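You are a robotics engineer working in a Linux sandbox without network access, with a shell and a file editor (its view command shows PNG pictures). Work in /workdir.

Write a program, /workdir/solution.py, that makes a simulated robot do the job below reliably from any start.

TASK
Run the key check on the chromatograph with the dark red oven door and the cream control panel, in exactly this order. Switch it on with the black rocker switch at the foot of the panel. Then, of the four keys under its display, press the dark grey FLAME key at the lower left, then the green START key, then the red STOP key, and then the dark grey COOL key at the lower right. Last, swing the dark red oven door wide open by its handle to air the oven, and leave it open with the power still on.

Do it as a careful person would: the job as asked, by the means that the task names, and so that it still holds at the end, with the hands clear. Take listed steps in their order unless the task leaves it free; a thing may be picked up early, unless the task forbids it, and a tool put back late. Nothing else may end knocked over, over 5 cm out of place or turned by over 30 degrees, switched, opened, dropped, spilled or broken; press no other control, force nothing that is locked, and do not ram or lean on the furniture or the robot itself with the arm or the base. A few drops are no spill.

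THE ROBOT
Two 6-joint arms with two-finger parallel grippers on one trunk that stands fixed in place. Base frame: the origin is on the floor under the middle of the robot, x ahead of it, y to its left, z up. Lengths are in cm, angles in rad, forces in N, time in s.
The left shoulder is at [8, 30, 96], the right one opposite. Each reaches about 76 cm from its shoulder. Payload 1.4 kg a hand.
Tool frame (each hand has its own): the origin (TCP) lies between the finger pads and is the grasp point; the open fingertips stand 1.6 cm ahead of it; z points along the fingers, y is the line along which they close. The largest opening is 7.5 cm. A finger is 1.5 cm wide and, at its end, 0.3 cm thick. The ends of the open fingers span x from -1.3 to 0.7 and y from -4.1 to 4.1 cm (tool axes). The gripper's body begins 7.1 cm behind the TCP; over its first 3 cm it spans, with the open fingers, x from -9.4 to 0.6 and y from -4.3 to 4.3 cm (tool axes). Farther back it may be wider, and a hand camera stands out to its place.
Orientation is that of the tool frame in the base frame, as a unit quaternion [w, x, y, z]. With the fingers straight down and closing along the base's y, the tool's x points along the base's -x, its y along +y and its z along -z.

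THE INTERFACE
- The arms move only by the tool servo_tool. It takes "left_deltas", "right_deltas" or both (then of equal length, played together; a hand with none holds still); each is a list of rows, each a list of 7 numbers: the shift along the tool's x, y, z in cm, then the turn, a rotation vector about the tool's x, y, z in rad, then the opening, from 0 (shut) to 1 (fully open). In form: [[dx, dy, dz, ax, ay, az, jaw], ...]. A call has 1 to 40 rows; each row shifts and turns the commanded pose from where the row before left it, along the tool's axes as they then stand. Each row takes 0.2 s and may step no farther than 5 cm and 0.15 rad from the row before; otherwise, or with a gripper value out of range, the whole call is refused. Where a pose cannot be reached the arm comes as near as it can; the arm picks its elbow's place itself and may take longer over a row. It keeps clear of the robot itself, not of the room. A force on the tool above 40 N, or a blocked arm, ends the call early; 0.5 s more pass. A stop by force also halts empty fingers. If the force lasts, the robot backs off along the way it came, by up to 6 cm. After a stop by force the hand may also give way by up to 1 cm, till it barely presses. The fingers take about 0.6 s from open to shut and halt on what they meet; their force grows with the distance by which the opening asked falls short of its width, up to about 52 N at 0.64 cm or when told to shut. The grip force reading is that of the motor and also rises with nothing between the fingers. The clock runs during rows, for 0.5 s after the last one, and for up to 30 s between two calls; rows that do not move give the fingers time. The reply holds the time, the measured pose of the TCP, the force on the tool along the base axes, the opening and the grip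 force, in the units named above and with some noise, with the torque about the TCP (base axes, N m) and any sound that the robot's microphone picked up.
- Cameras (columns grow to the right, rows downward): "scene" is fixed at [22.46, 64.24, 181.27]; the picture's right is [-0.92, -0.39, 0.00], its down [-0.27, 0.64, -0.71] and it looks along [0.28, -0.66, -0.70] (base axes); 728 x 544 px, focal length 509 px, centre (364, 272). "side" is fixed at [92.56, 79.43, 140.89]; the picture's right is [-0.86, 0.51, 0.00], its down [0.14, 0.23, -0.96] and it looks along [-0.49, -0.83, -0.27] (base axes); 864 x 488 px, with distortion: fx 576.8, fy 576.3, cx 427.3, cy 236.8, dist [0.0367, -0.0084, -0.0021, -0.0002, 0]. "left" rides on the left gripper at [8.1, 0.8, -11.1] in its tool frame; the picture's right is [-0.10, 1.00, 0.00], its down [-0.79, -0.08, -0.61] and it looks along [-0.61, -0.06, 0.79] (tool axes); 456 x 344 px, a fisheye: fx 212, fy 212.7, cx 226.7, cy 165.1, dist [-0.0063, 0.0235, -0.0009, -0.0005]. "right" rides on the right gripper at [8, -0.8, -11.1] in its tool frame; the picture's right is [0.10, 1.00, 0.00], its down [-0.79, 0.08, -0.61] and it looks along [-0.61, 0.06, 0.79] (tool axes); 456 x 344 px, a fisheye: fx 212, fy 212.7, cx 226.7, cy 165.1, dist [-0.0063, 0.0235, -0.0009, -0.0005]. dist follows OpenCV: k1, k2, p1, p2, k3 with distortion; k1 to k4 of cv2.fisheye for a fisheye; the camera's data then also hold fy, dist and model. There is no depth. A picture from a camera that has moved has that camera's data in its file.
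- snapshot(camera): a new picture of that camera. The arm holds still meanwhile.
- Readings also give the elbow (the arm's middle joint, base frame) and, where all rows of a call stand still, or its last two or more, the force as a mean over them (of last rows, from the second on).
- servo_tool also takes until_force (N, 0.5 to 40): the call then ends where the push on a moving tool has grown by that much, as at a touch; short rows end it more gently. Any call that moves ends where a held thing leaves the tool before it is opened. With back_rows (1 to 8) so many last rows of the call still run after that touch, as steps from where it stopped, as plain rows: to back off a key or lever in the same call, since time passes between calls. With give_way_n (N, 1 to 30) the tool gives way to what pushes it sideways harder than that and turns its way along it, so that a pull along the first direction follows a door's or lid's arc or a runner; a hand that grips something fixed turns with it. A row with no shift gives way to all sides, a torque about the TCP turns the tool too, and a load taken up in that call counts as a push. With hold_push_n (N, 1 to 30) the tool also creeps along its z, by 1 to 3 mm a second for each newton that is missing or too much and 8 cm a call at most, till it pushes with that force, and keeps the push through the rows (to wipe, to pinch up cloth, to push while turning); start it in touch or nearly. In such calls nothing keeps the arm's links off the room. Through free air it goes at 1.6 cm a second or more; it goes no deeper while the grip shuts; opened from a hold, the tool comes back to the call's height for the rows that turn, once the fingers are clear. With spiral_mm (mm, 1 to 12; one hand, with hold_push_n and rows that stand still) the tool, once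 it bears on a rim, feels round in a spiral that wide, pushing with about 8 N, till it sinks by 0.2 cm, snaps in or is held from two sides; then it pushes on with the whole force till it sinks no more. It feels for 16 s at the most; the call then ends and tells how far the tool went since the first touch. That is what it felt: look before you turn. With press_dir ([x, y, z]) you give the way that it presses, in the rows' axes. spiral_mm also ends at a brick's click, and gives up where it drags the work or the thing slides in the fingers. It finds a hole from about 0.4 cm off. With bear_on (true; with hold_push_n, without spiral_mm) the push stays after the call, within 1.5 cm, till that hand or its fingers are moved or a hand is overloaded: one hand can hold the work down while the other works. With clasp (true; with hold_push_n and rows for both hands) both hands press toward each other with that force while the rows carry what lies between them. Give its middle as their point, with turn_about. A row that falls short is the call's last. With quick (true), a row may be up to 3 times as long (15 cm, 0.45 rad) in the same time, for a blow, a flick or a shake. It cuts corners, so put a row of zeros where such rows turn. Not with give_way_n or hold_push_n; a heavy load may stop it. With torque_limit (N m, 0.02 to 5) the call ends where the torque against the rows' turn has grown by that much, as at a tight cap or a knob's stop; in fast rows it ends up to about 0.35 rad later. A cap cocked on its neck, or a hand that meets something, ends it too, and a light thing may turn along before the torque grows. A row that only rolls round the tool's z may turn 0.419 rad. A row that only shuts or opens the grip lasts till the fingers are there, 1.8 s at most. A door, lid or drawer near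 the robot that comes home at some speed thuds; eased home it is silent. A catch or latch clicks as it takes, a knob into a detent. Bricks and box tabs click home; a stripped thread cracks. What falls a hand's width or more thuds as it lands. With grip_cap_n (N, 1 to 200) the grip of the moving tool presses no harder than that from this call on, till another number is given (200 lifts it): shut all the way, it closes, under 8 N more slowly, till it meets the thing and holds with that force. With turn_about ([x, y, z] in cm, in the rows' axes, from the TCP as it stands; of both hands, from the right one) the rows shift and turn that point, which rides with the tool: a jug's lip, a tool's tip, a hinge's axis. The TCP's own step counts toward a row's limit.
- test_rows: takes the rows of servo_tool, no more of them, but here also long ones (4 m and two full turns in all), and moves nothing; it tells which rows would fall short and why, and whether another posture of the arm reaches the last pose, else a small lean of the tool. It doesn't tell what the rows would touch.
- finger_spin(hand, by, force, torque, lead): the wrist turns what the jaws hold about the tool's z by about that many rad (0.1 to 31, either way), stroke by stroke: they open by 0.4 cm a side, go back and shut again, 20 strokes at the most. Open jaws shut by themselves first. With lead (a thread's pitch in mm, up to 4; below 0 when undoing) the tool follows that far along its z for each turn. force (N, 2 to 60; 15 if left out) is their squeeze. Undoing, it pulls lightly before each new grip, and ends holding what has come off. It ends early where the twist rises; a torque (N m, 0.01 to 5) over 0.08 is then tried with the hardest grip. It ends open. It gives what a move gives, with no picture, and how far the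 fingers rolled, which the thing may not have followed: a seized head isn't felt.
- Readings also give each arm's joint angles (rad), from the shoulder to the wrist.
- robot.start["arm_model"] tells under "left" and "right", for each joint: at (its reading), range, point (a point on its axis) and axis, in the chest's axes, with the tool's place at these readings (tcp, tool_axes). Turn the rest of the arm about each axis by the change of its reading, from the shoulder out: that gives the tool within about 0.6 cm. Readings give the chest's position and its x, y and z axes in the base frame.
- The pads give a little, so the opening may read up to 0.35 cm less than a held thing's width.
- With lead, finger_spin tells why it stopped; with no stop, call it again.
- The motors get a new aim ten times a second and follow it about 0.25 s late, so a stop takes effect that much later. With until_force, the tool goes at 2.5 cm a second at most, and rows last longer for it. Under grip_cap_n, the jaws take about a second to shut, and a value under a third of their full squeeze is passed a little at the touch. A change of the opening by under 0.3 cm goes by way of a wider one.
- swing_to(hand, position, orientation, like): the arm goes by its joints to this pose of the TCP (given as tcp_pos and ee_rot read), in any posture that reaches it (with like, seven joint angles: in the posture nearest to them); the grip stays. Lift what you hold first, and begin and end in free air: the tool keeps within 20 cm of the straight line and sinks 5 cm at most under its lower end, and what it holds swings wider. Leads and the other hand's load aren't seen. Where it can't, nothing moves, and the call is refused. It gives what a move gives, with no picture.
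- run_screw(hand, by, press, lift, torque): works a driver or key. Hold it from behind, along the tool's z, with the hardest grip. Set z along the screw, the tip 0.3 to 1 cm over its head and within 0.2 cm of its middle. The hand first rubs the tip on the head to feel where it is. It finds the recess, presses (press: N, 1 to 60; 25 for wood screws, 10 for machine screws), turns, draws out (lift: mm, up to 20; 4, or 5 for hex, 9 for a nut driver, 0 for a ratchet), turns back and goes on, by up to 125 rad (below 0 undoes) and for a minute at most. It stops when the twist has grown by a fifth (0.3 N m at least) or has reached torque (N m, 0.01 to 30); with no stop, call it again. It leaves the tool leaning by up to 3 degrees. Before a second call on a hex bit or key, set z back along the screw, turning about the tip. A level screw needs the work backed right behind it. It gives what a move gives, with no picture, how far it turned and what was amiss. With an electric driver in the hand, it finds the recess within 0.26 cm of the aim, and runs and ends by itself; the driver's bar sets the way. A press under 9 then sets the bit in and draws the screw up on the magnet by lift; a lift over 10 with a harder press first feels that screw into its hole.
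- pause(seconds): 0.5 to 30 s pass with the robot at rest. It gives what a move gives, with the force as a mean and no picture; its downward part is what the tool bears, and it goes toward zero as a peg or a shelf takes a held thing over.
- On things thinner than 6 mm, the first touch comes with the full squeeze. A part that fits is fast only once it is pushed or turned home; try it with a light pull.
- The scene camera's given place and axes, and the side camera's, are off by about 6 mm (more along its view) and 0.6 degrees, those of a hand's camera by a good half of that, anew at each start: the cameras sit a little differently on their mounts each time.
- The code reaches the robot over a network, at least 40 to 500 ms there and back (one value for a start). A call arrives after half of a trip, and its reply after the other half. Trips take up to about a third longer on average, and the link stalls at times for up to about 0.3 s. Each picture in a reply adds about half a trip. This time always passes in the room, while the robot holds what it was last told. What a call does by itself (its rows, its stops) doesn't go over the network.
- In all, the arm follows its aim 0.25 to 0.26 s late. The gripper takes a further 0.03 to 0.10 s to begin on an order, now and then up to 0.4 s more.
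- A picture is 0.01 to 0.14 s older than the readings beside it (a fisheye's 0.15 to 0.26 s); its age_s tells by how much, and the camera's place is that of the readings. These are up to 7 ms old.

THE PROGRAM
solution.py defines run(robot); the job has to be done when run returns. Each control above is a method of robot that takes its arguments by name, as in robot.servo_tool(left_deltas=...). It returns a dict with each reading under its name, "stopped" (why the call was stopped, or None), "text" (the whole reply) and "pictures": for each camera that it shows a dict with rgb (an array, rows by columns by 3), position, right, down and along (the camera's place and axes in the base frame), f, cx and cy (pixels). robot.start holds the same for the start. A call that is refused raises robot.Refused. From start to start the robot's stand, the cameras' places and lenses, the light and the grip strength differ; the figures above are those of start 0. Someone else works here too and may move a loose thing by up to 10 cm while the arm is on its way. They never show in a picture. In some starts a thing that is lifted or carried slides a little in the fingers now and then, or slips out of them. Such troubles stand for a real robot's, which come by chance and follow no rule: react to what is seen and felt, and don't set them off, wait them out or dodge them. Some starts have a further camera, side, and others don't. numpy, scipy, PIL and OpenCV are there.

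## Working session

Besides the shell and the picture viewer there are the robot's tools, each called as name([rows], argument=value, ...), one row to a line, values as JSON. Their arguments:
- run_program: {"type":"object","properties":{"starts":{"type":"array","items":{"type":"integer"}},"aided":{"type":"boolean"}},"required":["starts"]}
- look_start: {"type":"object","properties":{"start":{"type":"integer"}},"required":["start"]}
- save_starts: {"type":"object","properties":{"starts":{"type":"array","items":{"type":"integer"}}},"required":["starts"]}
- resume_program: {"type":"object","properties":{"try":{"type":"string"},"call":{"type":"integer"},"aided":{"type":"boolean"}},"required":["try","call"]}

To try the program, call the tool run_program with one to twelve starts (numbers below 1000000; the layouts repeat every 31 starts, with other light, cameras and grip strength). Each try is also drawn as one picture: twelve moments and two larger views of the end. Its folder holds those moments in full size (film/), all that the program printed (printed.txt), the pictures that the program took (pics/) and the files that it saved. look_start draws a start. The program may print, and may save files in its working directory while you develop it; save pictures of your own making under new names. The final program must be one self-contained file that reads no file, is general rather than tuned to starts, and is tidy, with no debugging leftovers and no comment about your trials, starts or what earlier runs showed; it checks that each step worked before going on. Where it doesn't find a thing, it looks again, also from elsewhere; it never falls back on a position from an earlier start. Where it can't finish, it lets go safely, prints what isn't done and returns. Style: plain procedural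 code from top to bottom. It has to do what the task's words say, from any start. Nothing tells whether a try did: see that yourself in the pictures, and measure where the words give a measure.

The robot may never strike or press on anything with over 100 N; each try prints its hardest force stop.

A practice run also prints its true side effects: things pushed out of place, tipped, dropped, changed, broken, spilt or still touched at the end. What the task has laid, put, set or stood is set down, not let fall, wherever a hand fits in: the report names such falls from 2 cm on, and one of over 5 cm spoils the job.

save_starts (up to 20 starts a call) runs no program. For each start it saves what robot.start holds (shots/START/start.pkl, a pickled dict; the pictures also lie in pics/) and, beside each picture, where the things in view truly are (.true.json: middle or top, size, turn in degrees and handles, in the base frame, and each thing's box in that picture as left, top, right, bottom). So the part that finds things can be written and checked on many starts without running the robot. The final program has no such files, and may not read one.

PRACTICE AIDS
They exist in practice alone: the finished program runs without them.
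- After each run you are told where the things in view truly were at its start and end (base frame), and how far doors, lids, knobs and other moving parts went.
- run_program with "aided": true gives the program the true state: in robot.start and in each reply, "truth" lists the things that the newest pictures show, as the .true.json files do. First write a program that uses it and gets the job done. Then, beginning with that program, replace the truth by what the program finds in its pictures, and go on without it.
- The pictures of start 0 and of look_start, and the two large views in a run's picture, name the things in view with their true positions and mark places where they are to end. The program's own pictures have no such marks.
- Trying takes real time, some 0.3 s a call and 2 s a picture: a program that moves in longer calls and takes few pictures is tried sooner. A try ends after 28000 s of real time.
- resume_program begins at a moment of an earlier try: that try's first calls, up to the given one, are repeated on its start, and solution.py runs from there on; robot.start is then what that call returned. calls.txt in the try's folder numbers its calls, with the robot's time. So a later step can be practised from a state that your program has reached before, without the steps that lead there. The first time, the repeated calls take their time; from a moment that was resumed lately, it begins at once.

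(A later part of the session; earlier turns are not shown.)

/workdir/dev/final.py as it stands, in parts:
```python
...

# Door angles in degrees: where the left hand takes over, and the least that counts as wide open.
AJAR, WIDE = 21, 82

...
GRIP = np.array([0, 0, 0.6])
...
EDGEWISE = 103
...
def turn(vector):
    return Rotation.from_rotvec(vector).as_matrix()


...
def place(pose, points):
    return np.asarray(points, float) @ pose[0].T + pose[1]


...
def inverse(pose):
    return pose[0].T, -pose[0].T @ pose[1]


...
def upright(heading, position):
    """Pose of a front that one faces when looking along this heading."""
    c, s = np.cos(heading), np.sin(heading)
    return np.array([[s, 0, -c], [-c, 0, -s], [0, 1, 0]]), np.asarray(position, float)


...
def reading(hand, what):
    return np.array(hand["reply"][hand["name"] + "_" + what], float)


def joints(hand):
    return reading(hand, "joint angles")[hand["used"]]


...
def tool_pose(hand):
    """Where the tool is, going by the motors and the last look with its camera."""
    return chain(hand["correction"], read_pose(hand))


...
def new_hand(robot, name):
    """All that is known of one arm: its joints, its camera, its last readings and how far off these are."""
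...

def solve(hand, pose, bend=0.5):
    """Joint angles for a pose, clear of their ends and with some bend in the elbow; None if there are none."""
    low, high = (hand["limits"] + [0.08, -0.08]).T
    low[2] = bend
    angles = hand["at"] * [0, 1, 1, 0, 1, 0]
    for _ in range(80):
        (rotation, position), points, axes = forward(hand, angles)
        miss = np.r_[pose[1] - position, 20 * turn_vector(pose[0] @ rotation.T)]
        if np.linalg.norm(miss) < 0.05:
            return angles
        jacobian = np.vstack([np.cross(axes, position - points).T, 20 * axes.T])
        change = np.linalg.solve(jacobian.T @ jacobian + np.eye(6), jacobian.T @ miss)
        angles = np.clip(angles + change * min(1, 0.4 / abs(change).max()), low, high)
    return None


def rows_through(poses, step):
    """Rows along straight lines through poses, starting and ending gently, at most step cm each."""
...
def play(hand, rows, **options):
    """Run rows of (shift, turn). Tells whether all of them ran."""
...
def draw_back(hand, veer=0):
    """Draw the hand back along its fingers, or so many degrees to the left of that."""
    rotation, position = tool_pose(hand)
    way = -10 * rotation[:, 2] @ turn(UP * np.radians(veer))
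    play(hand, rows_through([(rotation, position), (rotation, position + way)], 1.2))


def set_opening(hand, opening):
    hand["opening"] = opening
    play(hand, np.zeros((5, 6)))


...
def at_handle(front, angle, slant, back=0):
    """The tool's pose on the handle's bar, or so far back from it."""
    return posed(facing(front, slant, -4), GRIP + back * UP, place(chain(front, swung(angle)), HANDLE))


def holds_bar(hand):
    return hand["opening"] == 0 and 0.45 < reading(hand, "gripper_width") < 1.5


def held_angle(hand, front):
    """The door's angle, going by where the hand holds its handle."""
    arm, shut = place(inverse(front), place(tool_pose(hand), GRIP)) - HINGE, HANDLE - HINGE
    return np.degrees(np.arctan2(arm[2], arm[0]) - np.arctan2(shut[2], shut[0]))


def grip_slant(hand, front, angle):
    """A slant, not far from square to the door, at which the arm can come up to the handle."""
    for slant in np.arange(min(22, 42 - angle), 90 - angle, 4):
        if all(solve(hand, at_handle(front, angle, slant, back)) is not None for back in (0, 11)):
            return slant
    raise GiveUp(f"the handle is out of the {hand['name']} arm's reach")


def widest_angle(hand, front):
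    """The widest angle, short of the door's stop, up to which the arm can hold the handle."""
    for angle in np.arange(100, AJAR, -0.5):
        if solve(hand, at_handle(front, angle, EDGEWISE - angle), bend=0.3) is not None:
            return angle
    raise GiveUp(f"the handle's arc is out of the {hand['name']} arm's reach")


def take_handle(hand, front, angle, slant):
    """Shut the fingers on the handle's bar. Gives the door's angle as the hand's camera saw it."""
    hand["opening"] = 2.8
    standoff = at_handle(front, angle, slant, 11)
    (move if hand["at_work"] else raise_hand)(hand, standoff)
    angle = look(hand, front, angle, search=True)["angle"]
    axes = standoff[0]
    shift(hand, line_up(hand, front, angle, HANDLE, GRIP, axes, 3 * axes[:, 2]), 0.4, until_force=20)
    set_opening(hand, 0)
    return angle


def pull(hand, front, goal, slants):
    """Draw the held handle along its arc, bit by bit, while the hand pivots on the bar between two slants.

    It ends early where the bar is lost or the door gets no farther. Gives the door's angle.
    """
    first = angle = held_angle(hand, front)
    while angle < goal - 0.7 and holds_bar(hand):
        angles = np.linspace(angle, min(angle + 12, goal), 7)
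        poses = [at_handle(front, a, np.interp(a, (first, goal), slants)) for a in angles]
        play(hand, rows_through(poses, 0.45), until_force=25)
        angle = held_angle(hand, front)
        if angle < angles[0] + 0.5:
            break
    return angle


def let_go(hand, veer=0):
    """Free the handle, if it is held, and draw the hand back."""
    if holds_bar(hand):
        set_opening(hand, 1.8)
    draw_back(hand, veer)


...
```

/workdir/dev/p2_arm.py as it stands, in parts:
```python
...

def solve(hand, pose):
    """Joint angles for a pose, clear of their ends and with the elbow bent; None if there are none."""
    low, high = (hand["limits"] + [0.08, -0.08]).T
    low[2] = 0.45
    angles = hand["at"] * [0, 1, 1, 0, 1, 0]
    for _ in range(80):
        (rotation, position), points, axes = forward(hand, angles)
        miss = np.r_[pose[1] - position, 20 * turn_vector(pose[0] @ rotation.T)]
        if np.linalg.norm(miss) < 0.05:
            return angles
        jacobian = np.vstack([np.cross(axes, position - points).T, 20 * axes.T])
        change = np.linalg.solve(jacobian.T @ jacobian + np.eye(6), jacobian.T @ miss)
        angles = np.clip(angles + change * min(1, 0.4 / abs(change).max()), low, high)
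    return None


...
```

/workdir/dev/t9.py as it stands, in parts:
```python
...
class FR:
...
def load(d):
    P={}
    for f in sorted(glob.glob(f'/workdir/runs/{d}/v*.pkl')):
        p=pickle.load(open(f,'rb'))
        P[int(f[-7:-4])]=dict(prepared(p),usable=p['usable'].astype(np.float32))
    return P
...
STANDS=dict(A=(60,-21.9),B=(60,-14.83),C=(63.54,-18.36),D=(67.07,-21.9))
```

```bash
cd /workdir; for s in 3 7; do echo == $s; sed -n '/INJECT/,$p' runs/019_start$s/log.txt | cut -c1-250 | sed 's/powe=20//; s/approached as far as the arm can//'; done
```

```text
== 3
INJECT slip
189 r play [-11.16 -18.5    8.96]  F [6. 0. 1.] w 1.98 el 1.60   oven=10
192 r play [-10.87 -19.47  11.39]  F [-4. -1.  0.] w 0.00 el 1.65   oven=11.5
196 r back [ -7.22 -19.92  20.7 ]  F [-3. -1.  0.] w 0.00 el 1.82   oven=11.5
199 r look [ -8.03 -18.21  20.95] v27 fit 0.97 1569 a=11.6 F [ 3.  0. -1.] w 2.81 el 1.79   oven=11.5
204 r look [ -8.83 -19.9   15.51] v28 fit 0.95 1485 a=11.7 F [-0. -2.  1.] w 2.81 el 1.80   oven=11.5
209 r look [ -9.85 -17.59  11.94] v29 fit 0.92 1491 a=11.8 F [4. 0. 1.] w 2.81 el 1.71   oven=11.5
215 r look [-10.15 -18.52  12.19] v30 fit 0.93 1477 a=11.8 F [5. 0. 0.] w 2.81 el 1.71   oven=11.5
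218 r play [-11.4  -18.3    9.38]  F [4. 0. 1.] w 2.81 el 1.62   oven=11.5
220 r play [-11.34 -18.34   9.31] ang 11.7 F [5. 1. 2.] w 0.88 el 1.62   oven=11.4
224 r play [-12.78 -18.6   14.31] ang 19.5 F [ 7. -0. -2.] w 0.88 el 1.50   oven=18.6
226 r play [-13.07 -18.65  15.18] ang 20.9 F [ 9. -0. -2.] w 0.88 el 1.47   oven=19.9
228 r play [-13.75 -18.44  15.63]  F [ 6.  0. -1.] w 1.78 el 1.46   oven=20.7
232 r back [-10.62 -18.85  25.17]  F [-0.  1. -1.] w 1.78 el 1.57   oven=22.2
241 l look [ -9.37 -17.26  25.4 ] v31 fit 0.94 1397 a=22.6 F [-1.  1.  0.] w 2.81 el 2.35   oven=22.2
246 l look [-11.3  -19.05  21.89] v32 fit 0.93 1369 a=22.6 F [1. 2. 4.] w 2.81 el 2.25   oven=22.2
251 l look [-12.89 -18.09  18.76] v33 fit 0.92 1424 a=22.6 F [1. 0. 3.] w 2.81 el 2.10   oven=22.2
256 l look [-12.78 -18.48  18.9 ] v34 fit 0.92 1415 a=22.6 F [ 0. -0.  4.] w 2.81 el 2.11   oven=22.2
260 l play [-13.78 -18.23  16.11]  F [ 1. -0.  5.] w 2.81 el 1.97   oven=22.2
262 l play [-13.77 -18.24  16.1 ] ang 22.5 F [2. 0. 5.] w 0.88 el 1.97   oven=22.2
widest 100.0
267 l play [-17.56 -17.99  22.1 ] ang 33.2 F [ 1. -0. -4.] w 0.88 el 2.20   oven=32.7
272 l play [-22.82 -17.88  27.75] ang 44.8 F [ 0.  0. -4.] w 0.88 el 2.32   oven=44.2
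INJECT slip
274 l play [-23.31 -18.12  28.  ]  F [-2. -1. -2.] w 1.98 el 2.32   oven=44.3
278 l play [-23.08 -19.37  30.57]  F [-2. -2. -2.] w 0.00 el 2.42   oven=44.6
281 l back [-20.54 -19.73  40.24]  F [-2. -1. -3.] w 0.00 el 2.80   oven=44.6
284 l look [-24.64 -19.12  39.83] v35 fit 0.93 1229 a=45.2 F [4. 1. 1.] w 2.81 el 2.46   oven=44.6
290 l look [-23.4  -19.43  34.36] v36 fit 0.84 1056 a=45.2 F [-0. -2.  1.] w 2.81 el 2.35   oven=44.6
295 l look [-23.1  -17.85  30.98] v37 fit 0.83 1056 a=45.2 F [ 2. -0.  2.] w 2.81 el 2.26   oven=44.6
300 l look [-23.18 -18.38  30.84] v38 fit 0.82 1082 a=45.3 F [2. 1. 3.] w 2.81 el 2.25   oven=44.6
303 l play [-22.81 -18.32  27.94]  F [3. 1. 4.] w 2.81 el 2.17   oven=44.6
306 l play [-22.64 -18.38  27.87] ang 45.1 F [2. 1. 3.] w 0.88 el 2.17   oven=44.6
widest 100.0
311 l play [-28.53 -18.68  32.15] ang 56.0 F [ 5. -1.  1.] w 0.88 el 2.12   oven=54.9
316 l play [-35.65 -19.06  35.51] ang 67.7 F [ 6. -1.  4.] w 0.88 el 1.94   oven=66.7
INJECT slip
318 l play [-36.29 -18.81  35.51]  F [ 2. -0.  1.] w 1.98 el 1.93   oven=66.9
322 l play [-37.07 -19.13  37.74]  F [-3. -1. -1.] w 0.00 el 1.97   oven=68
325 l back [-37.35 -19.28  47.72]  F [ 3.  1. -1.] w 0.00 el 2.12   oven=68
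328 l look [-37.52 -17.28  47.12] v39 fit 0.90 919 a=69.6 F [-4. -2.  1.] w 2.81 el 2.19   oven=68
333 l look [-36.1  -18.56  42.02] v40 fit 0.89 912 a=69.1 F [3. 1. 1.] w 2.81 el 2.19   oven=68
339 l look [-36.57 -18.52  38.68] v41 fit 0.87 887 a=69.0 F [3. 1. 2.] w 2.81 el 2.09   oven=68
342 l play [-36.86 -18.24  35.52]  F [4. 1. 2.] w 2.81 el 2.00   oven=68
344 l play [-36.92 -18.33  35.51] ang 69.3 F [2. 0. 2.] w 0.89 el 2.00   oven=68.9
widest 100.0
349 l play [-44.26 -18.74  36.92] ang 80.5 F [ 6. -1.  4.] w 0.88 el 1.66   oven=80.1
354 l play [-52.39 -19.08  36.82] ang 92.7 F [ 8. -1.  3.] w 0.88 el 1.14   oven=92.3
358 l play [-56.78 -15.26  35.89] ang 99.5 F [13.  2.  3.] w 0.87 el 0.44   oven=97.9
360 l play STOP [-56.86 -20.8   35.96]  F [-12.  -3.  -4.] w 1.77 el 0.45 stopped in row 5 (left hand): the force on the tool passed i  oven=96.8 stops so far: 1, the hardest at 40 N
362 l play STOP [-57.9  -22.01  38.86]  F [-5. -1. -1.] w 1.77 el 0.45 stopped in row 6 (left hand): the force on the tool passed i  oven=98.4 stops so far: 2, the hardest at 40 N
362 l back [-57.9  -22.01  38.86]  F [-5. -1. -1.] w 1.77 el 0.45 stopped in row 6 (left hand): the force on the tool passed i  oven=98.4 stops so far: 2, the hardest at 40 N
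365 l back [-57.67 -21.06  48.35]  F [-10.  -1.  -0.] w 1.77 el 0.82   oven=98.4 stops so far: 2, the hardest at 40 N
370 r display [1.72 5.04 7.66] v42 fit 0.89 936 a=78.9 F [ 3. -4.  2.] w 0.00 el 1.70   oven=98.4 stops so far: 2, the hardest at 40 N
lit 0.41 like 0.49
== 7
INJECT slip
148 r play [-10.72 -18.55   8.23]  F [ 0. -0. -1.] w 1.98 el 1.28   oven=9.5
152 r play [-10.79 -19.37  11.32]  F [-3. -2. -1.] w 0.00 el 1.32   oven=10.8
155 r back [ -6.99 -19.06  20.56]  F [-1.  2. -1.] w 0.00 el 1.46   oven=10.8
157 r look [ -7.98 -18.98  20.62] v25 fit 0.93 1519 a=10.9 F [ 6.  1. -4.] w 2.80 el 1.40   oven=10.8
162 r look [ -9.08 -20.44  15.48] v26 fit 0.94 1503 a=11.0 F [-4. -2.  1.] w 2.80 el 1.46   oven=10.8
167 r look [ -9.55 -17.57  11.62] v27 fit 0.88 1443 a=11.1 F [5. 0. 1.] w 2.80 el 1.42   oven=10.8
171 r look [-10.01 -18.44  11.59] v28 fit 0.92 1459 a=11.1 F [5. 1. 0.] w 2.80 el 1.39   oven=10.8
173 r play [-11.1  -18.1    8.94]  F [7. 1. 0.] w 2.80 el 1.31   oven=10.8
175 r play [-11.16 -18.09   8.93] ang 11.1 F [7. 0. 1.] w 0.88 el 1.31   oven=10.8
179 r play [-12.59 -18.11  14.15] ang 19.2 F [ 9. -0. -2.] w 0.88 el 1.08   oven=18.2
181 r play [-12.93 -18.1   15.26] ang 20.9 F [ 7.  1. -2.] w 0.88 el 1.02   oven=19.9
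183 r play STOP [-12.91 -18.13  15.11]  F [-0. -0. -0.] w 1.78 el 1.02   oven=19.9 right hand out of reach, : row 1 (row 1: the arm can't tak
186 r play STOP [-11.3  -18.48  24.26]  F [-0. -0.  1.] w 1.78 el 0.58   oven=21.7 right hand out of reach, : row 11 (row 11: joint 5 at its 
186 r back [-11.3  -18.48  24.26]  F [-0. -0.  1.] w 1.78 el 0.58   oven=21.7 right hand out of reach, : row 11 (row 11: joint 5 at its 
195 l look [-11.11 -16.29  25.71] v29 fit 0.96 1434 a=22.1 F [-1.  0. -2.] w 2.82 el 2.44   oven=21.7
199 l look [-11.61 -18.08  21.26] v30 fit 0.90 1439 a=22.1 F [1. 1. 4.] w 2.82 el 2.42   oven=21.7
203 l look [-12.25 -17.81  18.31] v31 fit 0.91 1489 a=22.2 F [3. 1. 3.] w 2.82 el 2.30   oven=21.7
207 l look [-12.55 -18.63  18.46] v32 fit 0.91 1443 a=22.1 F [1. 0. 4.] w 2.82 el 2.30   oven=21.7
210 l play [-13.56 -18.34  15.86]  F [1. 1. 4.] w 2.82 el 2.18   oven=21.7
211 l play [-13.53 -18.33  15.82] ang 22.0 F [1. 0. 4.] w 0.88 el 2.17   oven=21.7
widest 97.0
216 l play [-17.07 -17.59  21.69] ang 32.3 F [ 1.  1. -3.] w 0.88 el 2.35   oven=31.7
221 l play [-22.34 -17.09  27.7 ] ang 44.2 F [4. 2. 1.] w 0.88 el 2.41   oven=43.6
INJECT slip
223 l play [-22.96 -17.63  28.02]  F [0. 3. 0.] w 1.98 el 2.41   oven=44
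226 l play [-22.83 -19.32  30.56]  F [-1. -2. -2.] w 0.00 el 2.50   oven=44.5
229 l back [-20.1  -19.5   40.03]  F [-1. -1. -2.] w 0.00 el 2.83   oven=44.5
232 l look [-19.45 -21.47  38.77] v33 fit 0.85 1081 a=45.1 F [-3. -1. -0.] w 2.80 el 2.89   oven=44.5
236 l look [-20.18 -18.78  33.74] v34 fit 0.90 1187 a=44.9 F [-0. -3.  1.] w 2.80 el 2.68   oven=44.5
240 l look [-21.56 -17.6   30.74] v35 fit 0.94 1206 a=44.8 F [1. 0. 3.] w 2.80 el 2.56   oven=44.5
245 l look [-21.69 -18.59  30.39] v36 fit 0.94 1228 a=44.9 F [1. 0. 3.] w 2.80 el 2.55   oven=44.5
247 l play [-23.1  -18.22  28.04]  F [ 2. -0.  4.] w 2.80 el 2.44   oven=44.5
249 l play [-23.04 -18.31  27.96] ang 45.0 F [2. 0. 4.] w 0.88 el 2.44   oven=44.9
widest 96.5
254 l play [-28.59 -18.35  32.14] ang 55.5 F [8. 0. 7.] w 0.88 el 2.35   oven=54.9
259 l play [-36.41 -18.42  35.62] ang 68.3 F [10.  0.  6.] w 0.88 el 2.09   oven=68.3
INJECT slip
261 l play [-36.58 -18.5   35.66]  F [4. 0. 3.] w 1.98 el 2.09   oven=68.4
264 l play [-36.62 -19.5   37.76]  F [-3. -2. -1.] w 0.00 el 2.14   oven=68.4
267 l back [-33.79 -19.46  47.08]  F [-3. -2. -2.] w 0.00 el 2.37   oven=68.4
268 l play STOP [-33.65 -19.4   47.42]  F [-2. -2. -0.] w 0.00 el 2.38   oven=68.4 left hand out of reach, : row 2 (row 2: joint 4 at its end
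268 l back [-33.65 -19.4   47.42]  F [-2. -2. -0.] w 0.00 el 2.38   oven=68.4 left hand out of reach, : row 2 (row 2: joint 4 at its end
271 r back [ 14.27 -12.49  22.35]  F [-3.  2.  2.] w 0.00 el 2.36   oven=68.4
```

```bash
cd /workdir; tail -22 runs/019_start3/calls.txt | cut -c1-150; cd dev; cat > t23.py <<'E'
from t9 import *
rng=np.random.default_rng(0)
H0=new_hand(FR(3),'left')
for k in 'AB':
  F=upright(np.radians(-45),(*STANDS[k],120.2))
  for back in (11,8,6):
    out=[]
    for ang in (22,35,50,60,70,80):
        bad=0
        for i in range(20):
            v=rng.normal(size=3)*[1,1,.5];v*=np.radians(6)/np.linalg.norm(v)
            ok=False
            for slant in np.arange(min(22,42-ang),90-ang,4):
                if all(solve(H0,(turn(v)@P[0],P[1])) is not None for P in (at_handle(F,ang,slant,back),at_handle(F,ang,slant))): ok=True;break
            bad+=not ok
        out.append(bad)
    print(k,back,out)
E
time python3 t23.py
```

```text
162 325.2 s servo_tool
163 327.0 s servo_tool
164 328.5 s pause
165 328.9 s snapshot
166 332.1 s servo_tool
167 333.4 s pause
168 333.8 s snapshot
169 337.1 s servo_tool
170 338.6 s pause
171 339.0 s snapshot
172 341.7 s servo_tool
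173 343.8 s servo_tool
174 348.9 s servo_tool
175 353.9 s servo_tool
176 357.6 s servo_tool
177 359.8 s servo_tool
178 361.7 s servo_tool
179 365.0 s servo_tool
180 368.3 s servo_tool
181 369.7 s pause
182 370.1 s snapshot
183 374.4 s servo_tool
A 11 [0, 0, 0, 0, 3, 3]
A 8 [0, 0, 0, 0, 0, 0]
A 6 [0, 0, 0, 0, 0, 0]
B 11 [0, 0, 0, 1, 1, 3]
B 8 [0, 0, 0, 0, 0, 4]
B 6 [0, 0, 0, 0, 0, 0]
real	1m0.517s
user	0m58.110s
sys	0m0.324s
```

```bash
cd /workdir; sed -i 's/for back in (0, 11))/for back in (0, 8))/; s/standoff = at_handle(front, angle, slant, 11)/standoff = at_handle(front, angle, slant, 8)/' dev/final.py; grep -n ", 8)" dev/final.py
cat > dev/e8.py <<'E'

import pickle
np.set_printoptions(precision=2,suppress=True,linewidth=200)
class FR:
    def __init__(s,n): s.start=pickle.load(open(f'/workdir/shots/{n}/start.pkl','rb'))
def run(robot):
    H=new_hand(FR(3),'left');v=pickle.load(open('/workdir/runs/019_start3/v041.pkl','rb'))
    H.update(robot=robot,reply=robot.start,correction=v['correction'],opening=0);F=v['front']
    def note(t):
        r=H['reply'];d=[x['now'] for x in r.get('truth',[]) if 'oven' in x['name']]
        print(t,'%.1f'%r['time_s'],place(inverse(F),place(tool_pose(H),GRIP)),'%.1f'%held_angle(H,F),d,'F',(reading(H,'contact_force')@F[0]).round(0),joints(H),(r['stopped'] or '')[:50])
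    note('s')
    for k in range(8):
        a=held_angle(H,F);el=joints(H)[2]
        if el<0.4: break
        st=np.clip(2*el*el,0.6,2)
        poses=[at_handle(F,b,np.interp(b,(69.3,100),(-27.3,3))) for b in np.linspace(a,a+st,3)]
        play(H,rows_through(poses,0.3));note('pull')
        for j in range(3):
            play(H,np.zeros((1,6)));note('  wait')
    set_opening(H,1.8);note('open')
    for j in range(6):
        play(H,np.zeros((1,6)));note('  wait')
E
cat dev/final.py dev/e8.py > solution.py
```

```text
16:CREAM, RED, GREY, BLACK = (176, 173, 143), (76, 41, 39), (70, 72, 74), (14, 10, 8)
305:        starts = slide_over(pic, PANEL if angle else FRONT, guess, 8)[:5]
672:        if all(solve(hand, at_handle(front, angle, slant, back)) is not None for back in (0, 8)):
688:    standoff = at_handle(front, angle, slant, 8)
```

resume_program(try="019_start3", call=175, aided=true)

```text
start 3: the program ran to its end; ended at 408 s after 39 calls; force stops 0; side effects: gc a door is still touched; picture: runs/020_start3/film.png
truly, at the start (base frame, cm): flame chromatograph power switch middle [59.7, -21.6, 94.2], turned to -0.0 degrees (shut 0.0, open 20.0); flame chromatograph flame key middle [61.4, -20.2, 118.7], slid to -0.0 (shut 0.0, open 0.2); flame chromatograph start key middle [61.4, -20.2, 121.7], slid to -0.0 (shut 0.0, open 0.2); flame chromatograph stop key middle [58.2, -23.3, 121.7], slid to -0.0 (shut 0.0, open 0.2); flame chromatograph cool key middle [58.2, -23.3, 118.7], slid to -0.0 (shut 0.0, open 0.2); flame chromatograph oven door middle [80.6, -3.8, 110.6], turned to 0.0 degrees (shut 0.0, open 105.0); autosampler vial middle [59.9, -41.4, 89.7], turned -135.0 degrees; autosampler vial middle [59.7, -44.5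, 89.7], turned -135.0 degrees; vial rack middle [62.9, -43.1, 88.5], turned -138.0 degrees; autosampler vial middle [64.5, -43.2, 89.7], turned -135.0 degrees; autosampler vial middle [62.7, -47.8, 89.7], turned -135.0 degrees; autosampler vial middle [64.3, -46.3, 89.7], turned -135.0 degrees; bench paper middle [64.8, -47.6, 87.5], its own corners [[62.6, -36.1, 87.5], [53.7, -44.2, 87.6], [67.1, -59.0, 87.5], [76.0, -51.0, 87.5]], 100% lying open; autosampler vial middle [67.6, -43.4, 89.7], turned -135.0 degrees; spares upper drawer middle [72.8, -31.9, 73.4], slid to 0.0 (shut 0.0, open 36.0)
truly, at the end (base frame, cm): flame chromatograph power switch middle [59.7, -21.6, 94.4], turned to 20.0 degrees (shut 0.0, open 20.0); flame chromatograph flame key middle [61.4, -20.2, 118.7], slid to -0.0 (shut 0.0, open 0.2); flame chromatograph start key middle [61.4, -20.2, 121.7], slid to -0.0 (shut 0.0, open 0.2); flame chromatograph stop key middle [58.2, -23.3, 121.7], slid to -0.0 (shut 0.0, open 0.2); flame chromatograph cool key middle [58.2, -23.3, 118.7], slid to -0.0 (shut 0.0, open 0.2); flame chromatograph oven door middle [80.3, 27.0, 110.6], turned to 97.7 degrees (shut 0.0, open 105.0); autosampler vial middle [59.9, -41.4, 89.7], turned -135.0 degrees; autosampler vial middle [63.2, -38.5, 89.7], turned -135.0 degrees; autosampler vial middle [59.7, -44.5, 89.7], turned -135.0 degrees; vial rack middle [62.9, -43.1, 88.5], turned -138.0 degrees; autosampler vial middle [64.5, -43.2, 89.7], turned -135.0 degrees; autosampler vial middle [64.3, -46.3, 89.7], turned -135.0 degrees; autosampler vial middle [67.6, -43.4, 89.7], turned -135.0 degrees; autosampler vial middle [62.7, -47.8, 89.7], turned -135.0 degrees; bench paper middle [64.8, -47.6, 87.5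], its own corners [[62.6, -36.1, 87.5], [53.7, -44.2, 87.6], [67.1, -59.0, 87.5], [76.0, -51.0, 87.5]], 100% lying open
truly, parts that move: flame chromatograph power switch turns from 0 (shut) to 20 (open) degrees: -0 at the start, -0 to 20 on the way, 20 at the end; flame chromatograph flame key slides from 0 (shut) to 2 (open) mm: -0 at the start, -0 to 2 on the way, -0 at the end; flame chromatograph start key slides from 0 (shut) to 2 (open) mm: -0 at the start, -0 to 2 on the way, -0 at the end; flame chromatograph stop key slides from 0 (shut) to 2 (open) mm: -0 at the start, -0 to 2 on the way, -0 at the end; flame chromatograph cool key slides from 0 (shut) to 2 (open) mm: -0 at the start, -0 to 2 on the way, -0 at the end; flame chromatograph oven door turns from 0 (shut) to 105 (open) degrees: 0 at the start, 0 to 98.2 on the way, 97.7 at the end; spares upper drawer slides from 0 (shut) to 360 (open) mm: 0 at the start, 0 to 0 on the way, 0 at the end; spares lower drawer slides from 0 (shut) to 360 (open) mm: 0 at the start, 0 to 0 on the way, 0 at the end
 0.83 -0.66  0.43  0.13] 
  wait 377.2 [-55.56 -19.22  37.37] 97.6 [96.8] F [ 4. -3.  4.] [-0.43  1.15  0.83 -0.66  0.43  0.13] 
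pull 379.5 [-55.95 -19.23  37.35] 98.1 [97.3] F [11. -3.  7.] [-0.43  1.18  0.76 -0.62  0.42  0.13] 
  wait 380.6 [-55.95 -19.23  37.35] 98.1 [97.3] F [11. -3.  8.] [-0.43  1.18  0.76 -0.62  0.42  0.13] 
  wait 381.8 [-55.95 -19.23  37.35] 98.1 [97.3] F [11. -3.  7.] [-0.43  1.18  0.76 -0.62  0.42  0.13] 
  wait 382.8 [-55.95 -19.23  37.35] 98.1 [97.3] F [10. -2.  7.] [-0.43  1.18  0.76 -0.62  0.42  0.13] 
pull 384.9 [-56.42 -19.28  37.18] 98.9 [97.8] F [ 8. -2.  7.] [-0.43  1.23  0.67 -0.57  0.41  0.12] 
  wait 386.0 [-56.41 -19.25  37.19] 98.9 [97.8] F [ 2. -3.  4.] [-0.44  1.23  0.67 -0.57  0.41  0.12] 
  wait 387.1 [-56.41 -19.25  37.19] 98.9 [97.8] F [ 3. -2.  4.] [-0.44  1.23  0.67 -0.57  0.41  0.12] 
  wait 388.2 [-56.41 -19.25  37.19] 98.9 [97.8] F [ 3. -2.  4.] [-0.44  1.23  0.67 -0.57  0.41  0.12] 
pull 390.1 [-56.69 -19.25  37.15] 99.3 [98.1] F [ 5. -3.  6.] [-0.44  1.25  0.61 -0.53  0.41  0.12] 
  wait 391.2 [-56.69 -19.25  37.16] 99.3 [98.1] F [ 5. -3.  5.] [-0.44  1.25  0.61 -0.53  0.41  0.12] 
  wait 392.3 [-56.69 -19.25  37.16] 99.3 [98.1] F [ 5. -2.  6.] [-0.44  1.25  0.61 -0.53  0.41  0.12] 
  wait 393.4 [-56.69 -19.25  37.16] 99.3 [98.1] F [ 5. -2.  5.] [-0.44  1.25  0.61 -0.53  0.41  0.12] 
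pull 395.2 [-56.96 -19.57  36.96] 99.7 [98.2] F [-12.  -2.   0.] [-0.43  1.3   0.53 -0.49  0.41  0.12] 
  wait 396.3 [-57.03 -19.21  37.04] 99.8 [98.2] F [-14.  -1.  -0.] [-0.44  1.3   0.52 -0.49  0.41  0.12] 
  wait 397.4 [-57.03 -19.21  37.05] 99.8 [98.2] F [-13.  -1.  -0.] [-0.44  1.3   0.53 -0.49  0.41  0.12] 
  wait 398.5 [-57.03 -19.21  37.05] 99.8 [98.2] F [-13.  -1.  -1.] [-0.44  1.3   0.53 -0.49  0.41  0.12] 
open 400.7 [-57.11 -19.21  37.07] 99.9 [97.7] F [-7. -1.  2.] [-0.44  1.3   0.53 -0.49  0.41  0.12] 
  wait 401.8 [-57.11 -19.21  37.07] 99.9 [97.7] F [-7. -1.  2.] [-0.44  1.3   0.53 -0.49  0.41  0.12] 
  wait 402.9 [-57.11 -19.21  37.07] 99.9 [97.7] F [-8. -0.  2.] [-0.44  1.3   0.53 -0.49  0.41  0.12] 
  wait 404.0 [-57.11 -19.21  37.07] 99.9 [97.7] F [-7. -2.  2.] [-0.44  1.3   0.53 -0.49  0.41  0.12] 
  wait 405.2 [-57.11 -19.21  37.07] 99.9 [97.7] F [-7. -1.  2.] [-0.44  1.29  0.53 -0.49  0.41  0.12] 
  wait 406.2 [-57.11 -19.21  37.07] 99.9 [97.7] F [-7. -1.  2.] [-0.44  1.29  0.53 -0.49  0.41  0.12] 
  wait 407.3 [-57.11 -19.21  37.07] 99.9 [97.7] F [-6. -2.  1.] [-0.44  1.29  0.53 -0.49  0.41  0.12]
```

```bash
cd /workdir; python3 - <<'E'
s=open('dev/final.py').read()
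def rep(a,b):
    global s
    assert s.count(a)==1,(a,s.count(a))
    s=s.replace(a,b)
rep('''def solve(hand, pose, bend=0.5):
    """Joint angles for a pose, clear of their ends and with some bend in the elbow; None if there are none."""
    low, high = (hand["limits"] + [0.08, -0.08]).T
    low[2] = bend
''','''def solve(hand, pose):
    """Joint angles for a pose, clear of their ends and with the elbow bent; None if there are none."""
    low, high = (hand["limits"] + [0.08, -0.08]).T
    low[2] = 0.5
''')
rep('''    for angle in np.arange(100, AJAR, -0.5):
        if solve(hand, at_handle(front, angle, EDGEWISE - angle), bend=0.3) is not None:''','''    for angle in np.arange(FULL - 1, AJAR, -0.5):
        if solve(hand, at_handle(front, angle, EDGEWISE - angle)) is not None:''')
rep('''    """The widest angle, short of the door's stop, up to which the arm can hold the handle."""''','''    """The widest angle up to which the arm should reach the handle, holding it edgewise."""''')
rep('''# Door angles in degrees: where the left hand takes over, and the least that counts as wide open.
AJAR, WIDE = 21, 82''','''# Door angles in degrees: where the left hand takes over, the least that counts as wide open,
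# and the most that it is pulled to, short of its stop.
AJAR, WIDE, FULL = 21, 82, 100''')
a=s.index("def pull(");b=s.index("def let_go")
s=s[:a]+'''def pull(hand, front, angles, slants):
    """Draw the held handle along its arc, pivoting on the bar so as to have these slants at these angles.

    The strides shrink as the elbow straightens, since a stretched arm sways. It ends early where
    the arm is at its reach, the bar is lost or the door gets no farther. Gives the door's angle.
    """
    angle, before = held_angle(hand, front), -np.inf
    while holds_bar(hand) and angle > before + 0.2:
        room = 4 * (joints(hand)[2] ** 2 - 0.2) if angle > AJAR else np.inf
        stride = min(12, room, angles[-1] - angle)
        if stride < 0.7:
            break
        poses = [at_handle(front, a, np.interp(a, angles, slants)) for a in angle + np.linspace(0, stride, 7)]
        play(hand, rows_through(poses, 0.45), until_force=25)
        angle, before = held_angle(hand, front), angle
    return angle


'''+s[b:]
rep('''        if holds_bar(hand):
            goal = widest_angle(hand, front) if wide else AJAR
            angle = pull(hand, front, goal, (slant, EDGEWISE - goal if wide else slant))
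''','''        if holds_bar(hand) and wide:
            widest = widest_angle(hand, front)
            angle = pull(hand, front, (angle, widest, FULL), (slant, EDGEWISE - widest, EDGEWISE - FULL))
        elif holds_bar(hand):
            angle = pull(hand, front, (angle, AJAR), (slant, slant))
''')
rep("(rotation, position + way)], 1.2))","(rotation, position + way)], 0.8))")
open('dev/final.py','w').write(s)
E
cat dev/final.py dev/dbg.py > solution.py; python3 -m pyflakes dev/final.py 2>&1 | head; awk 'length>120' dev/final.py
```

```text
python3.13: No module named pyflakes
```

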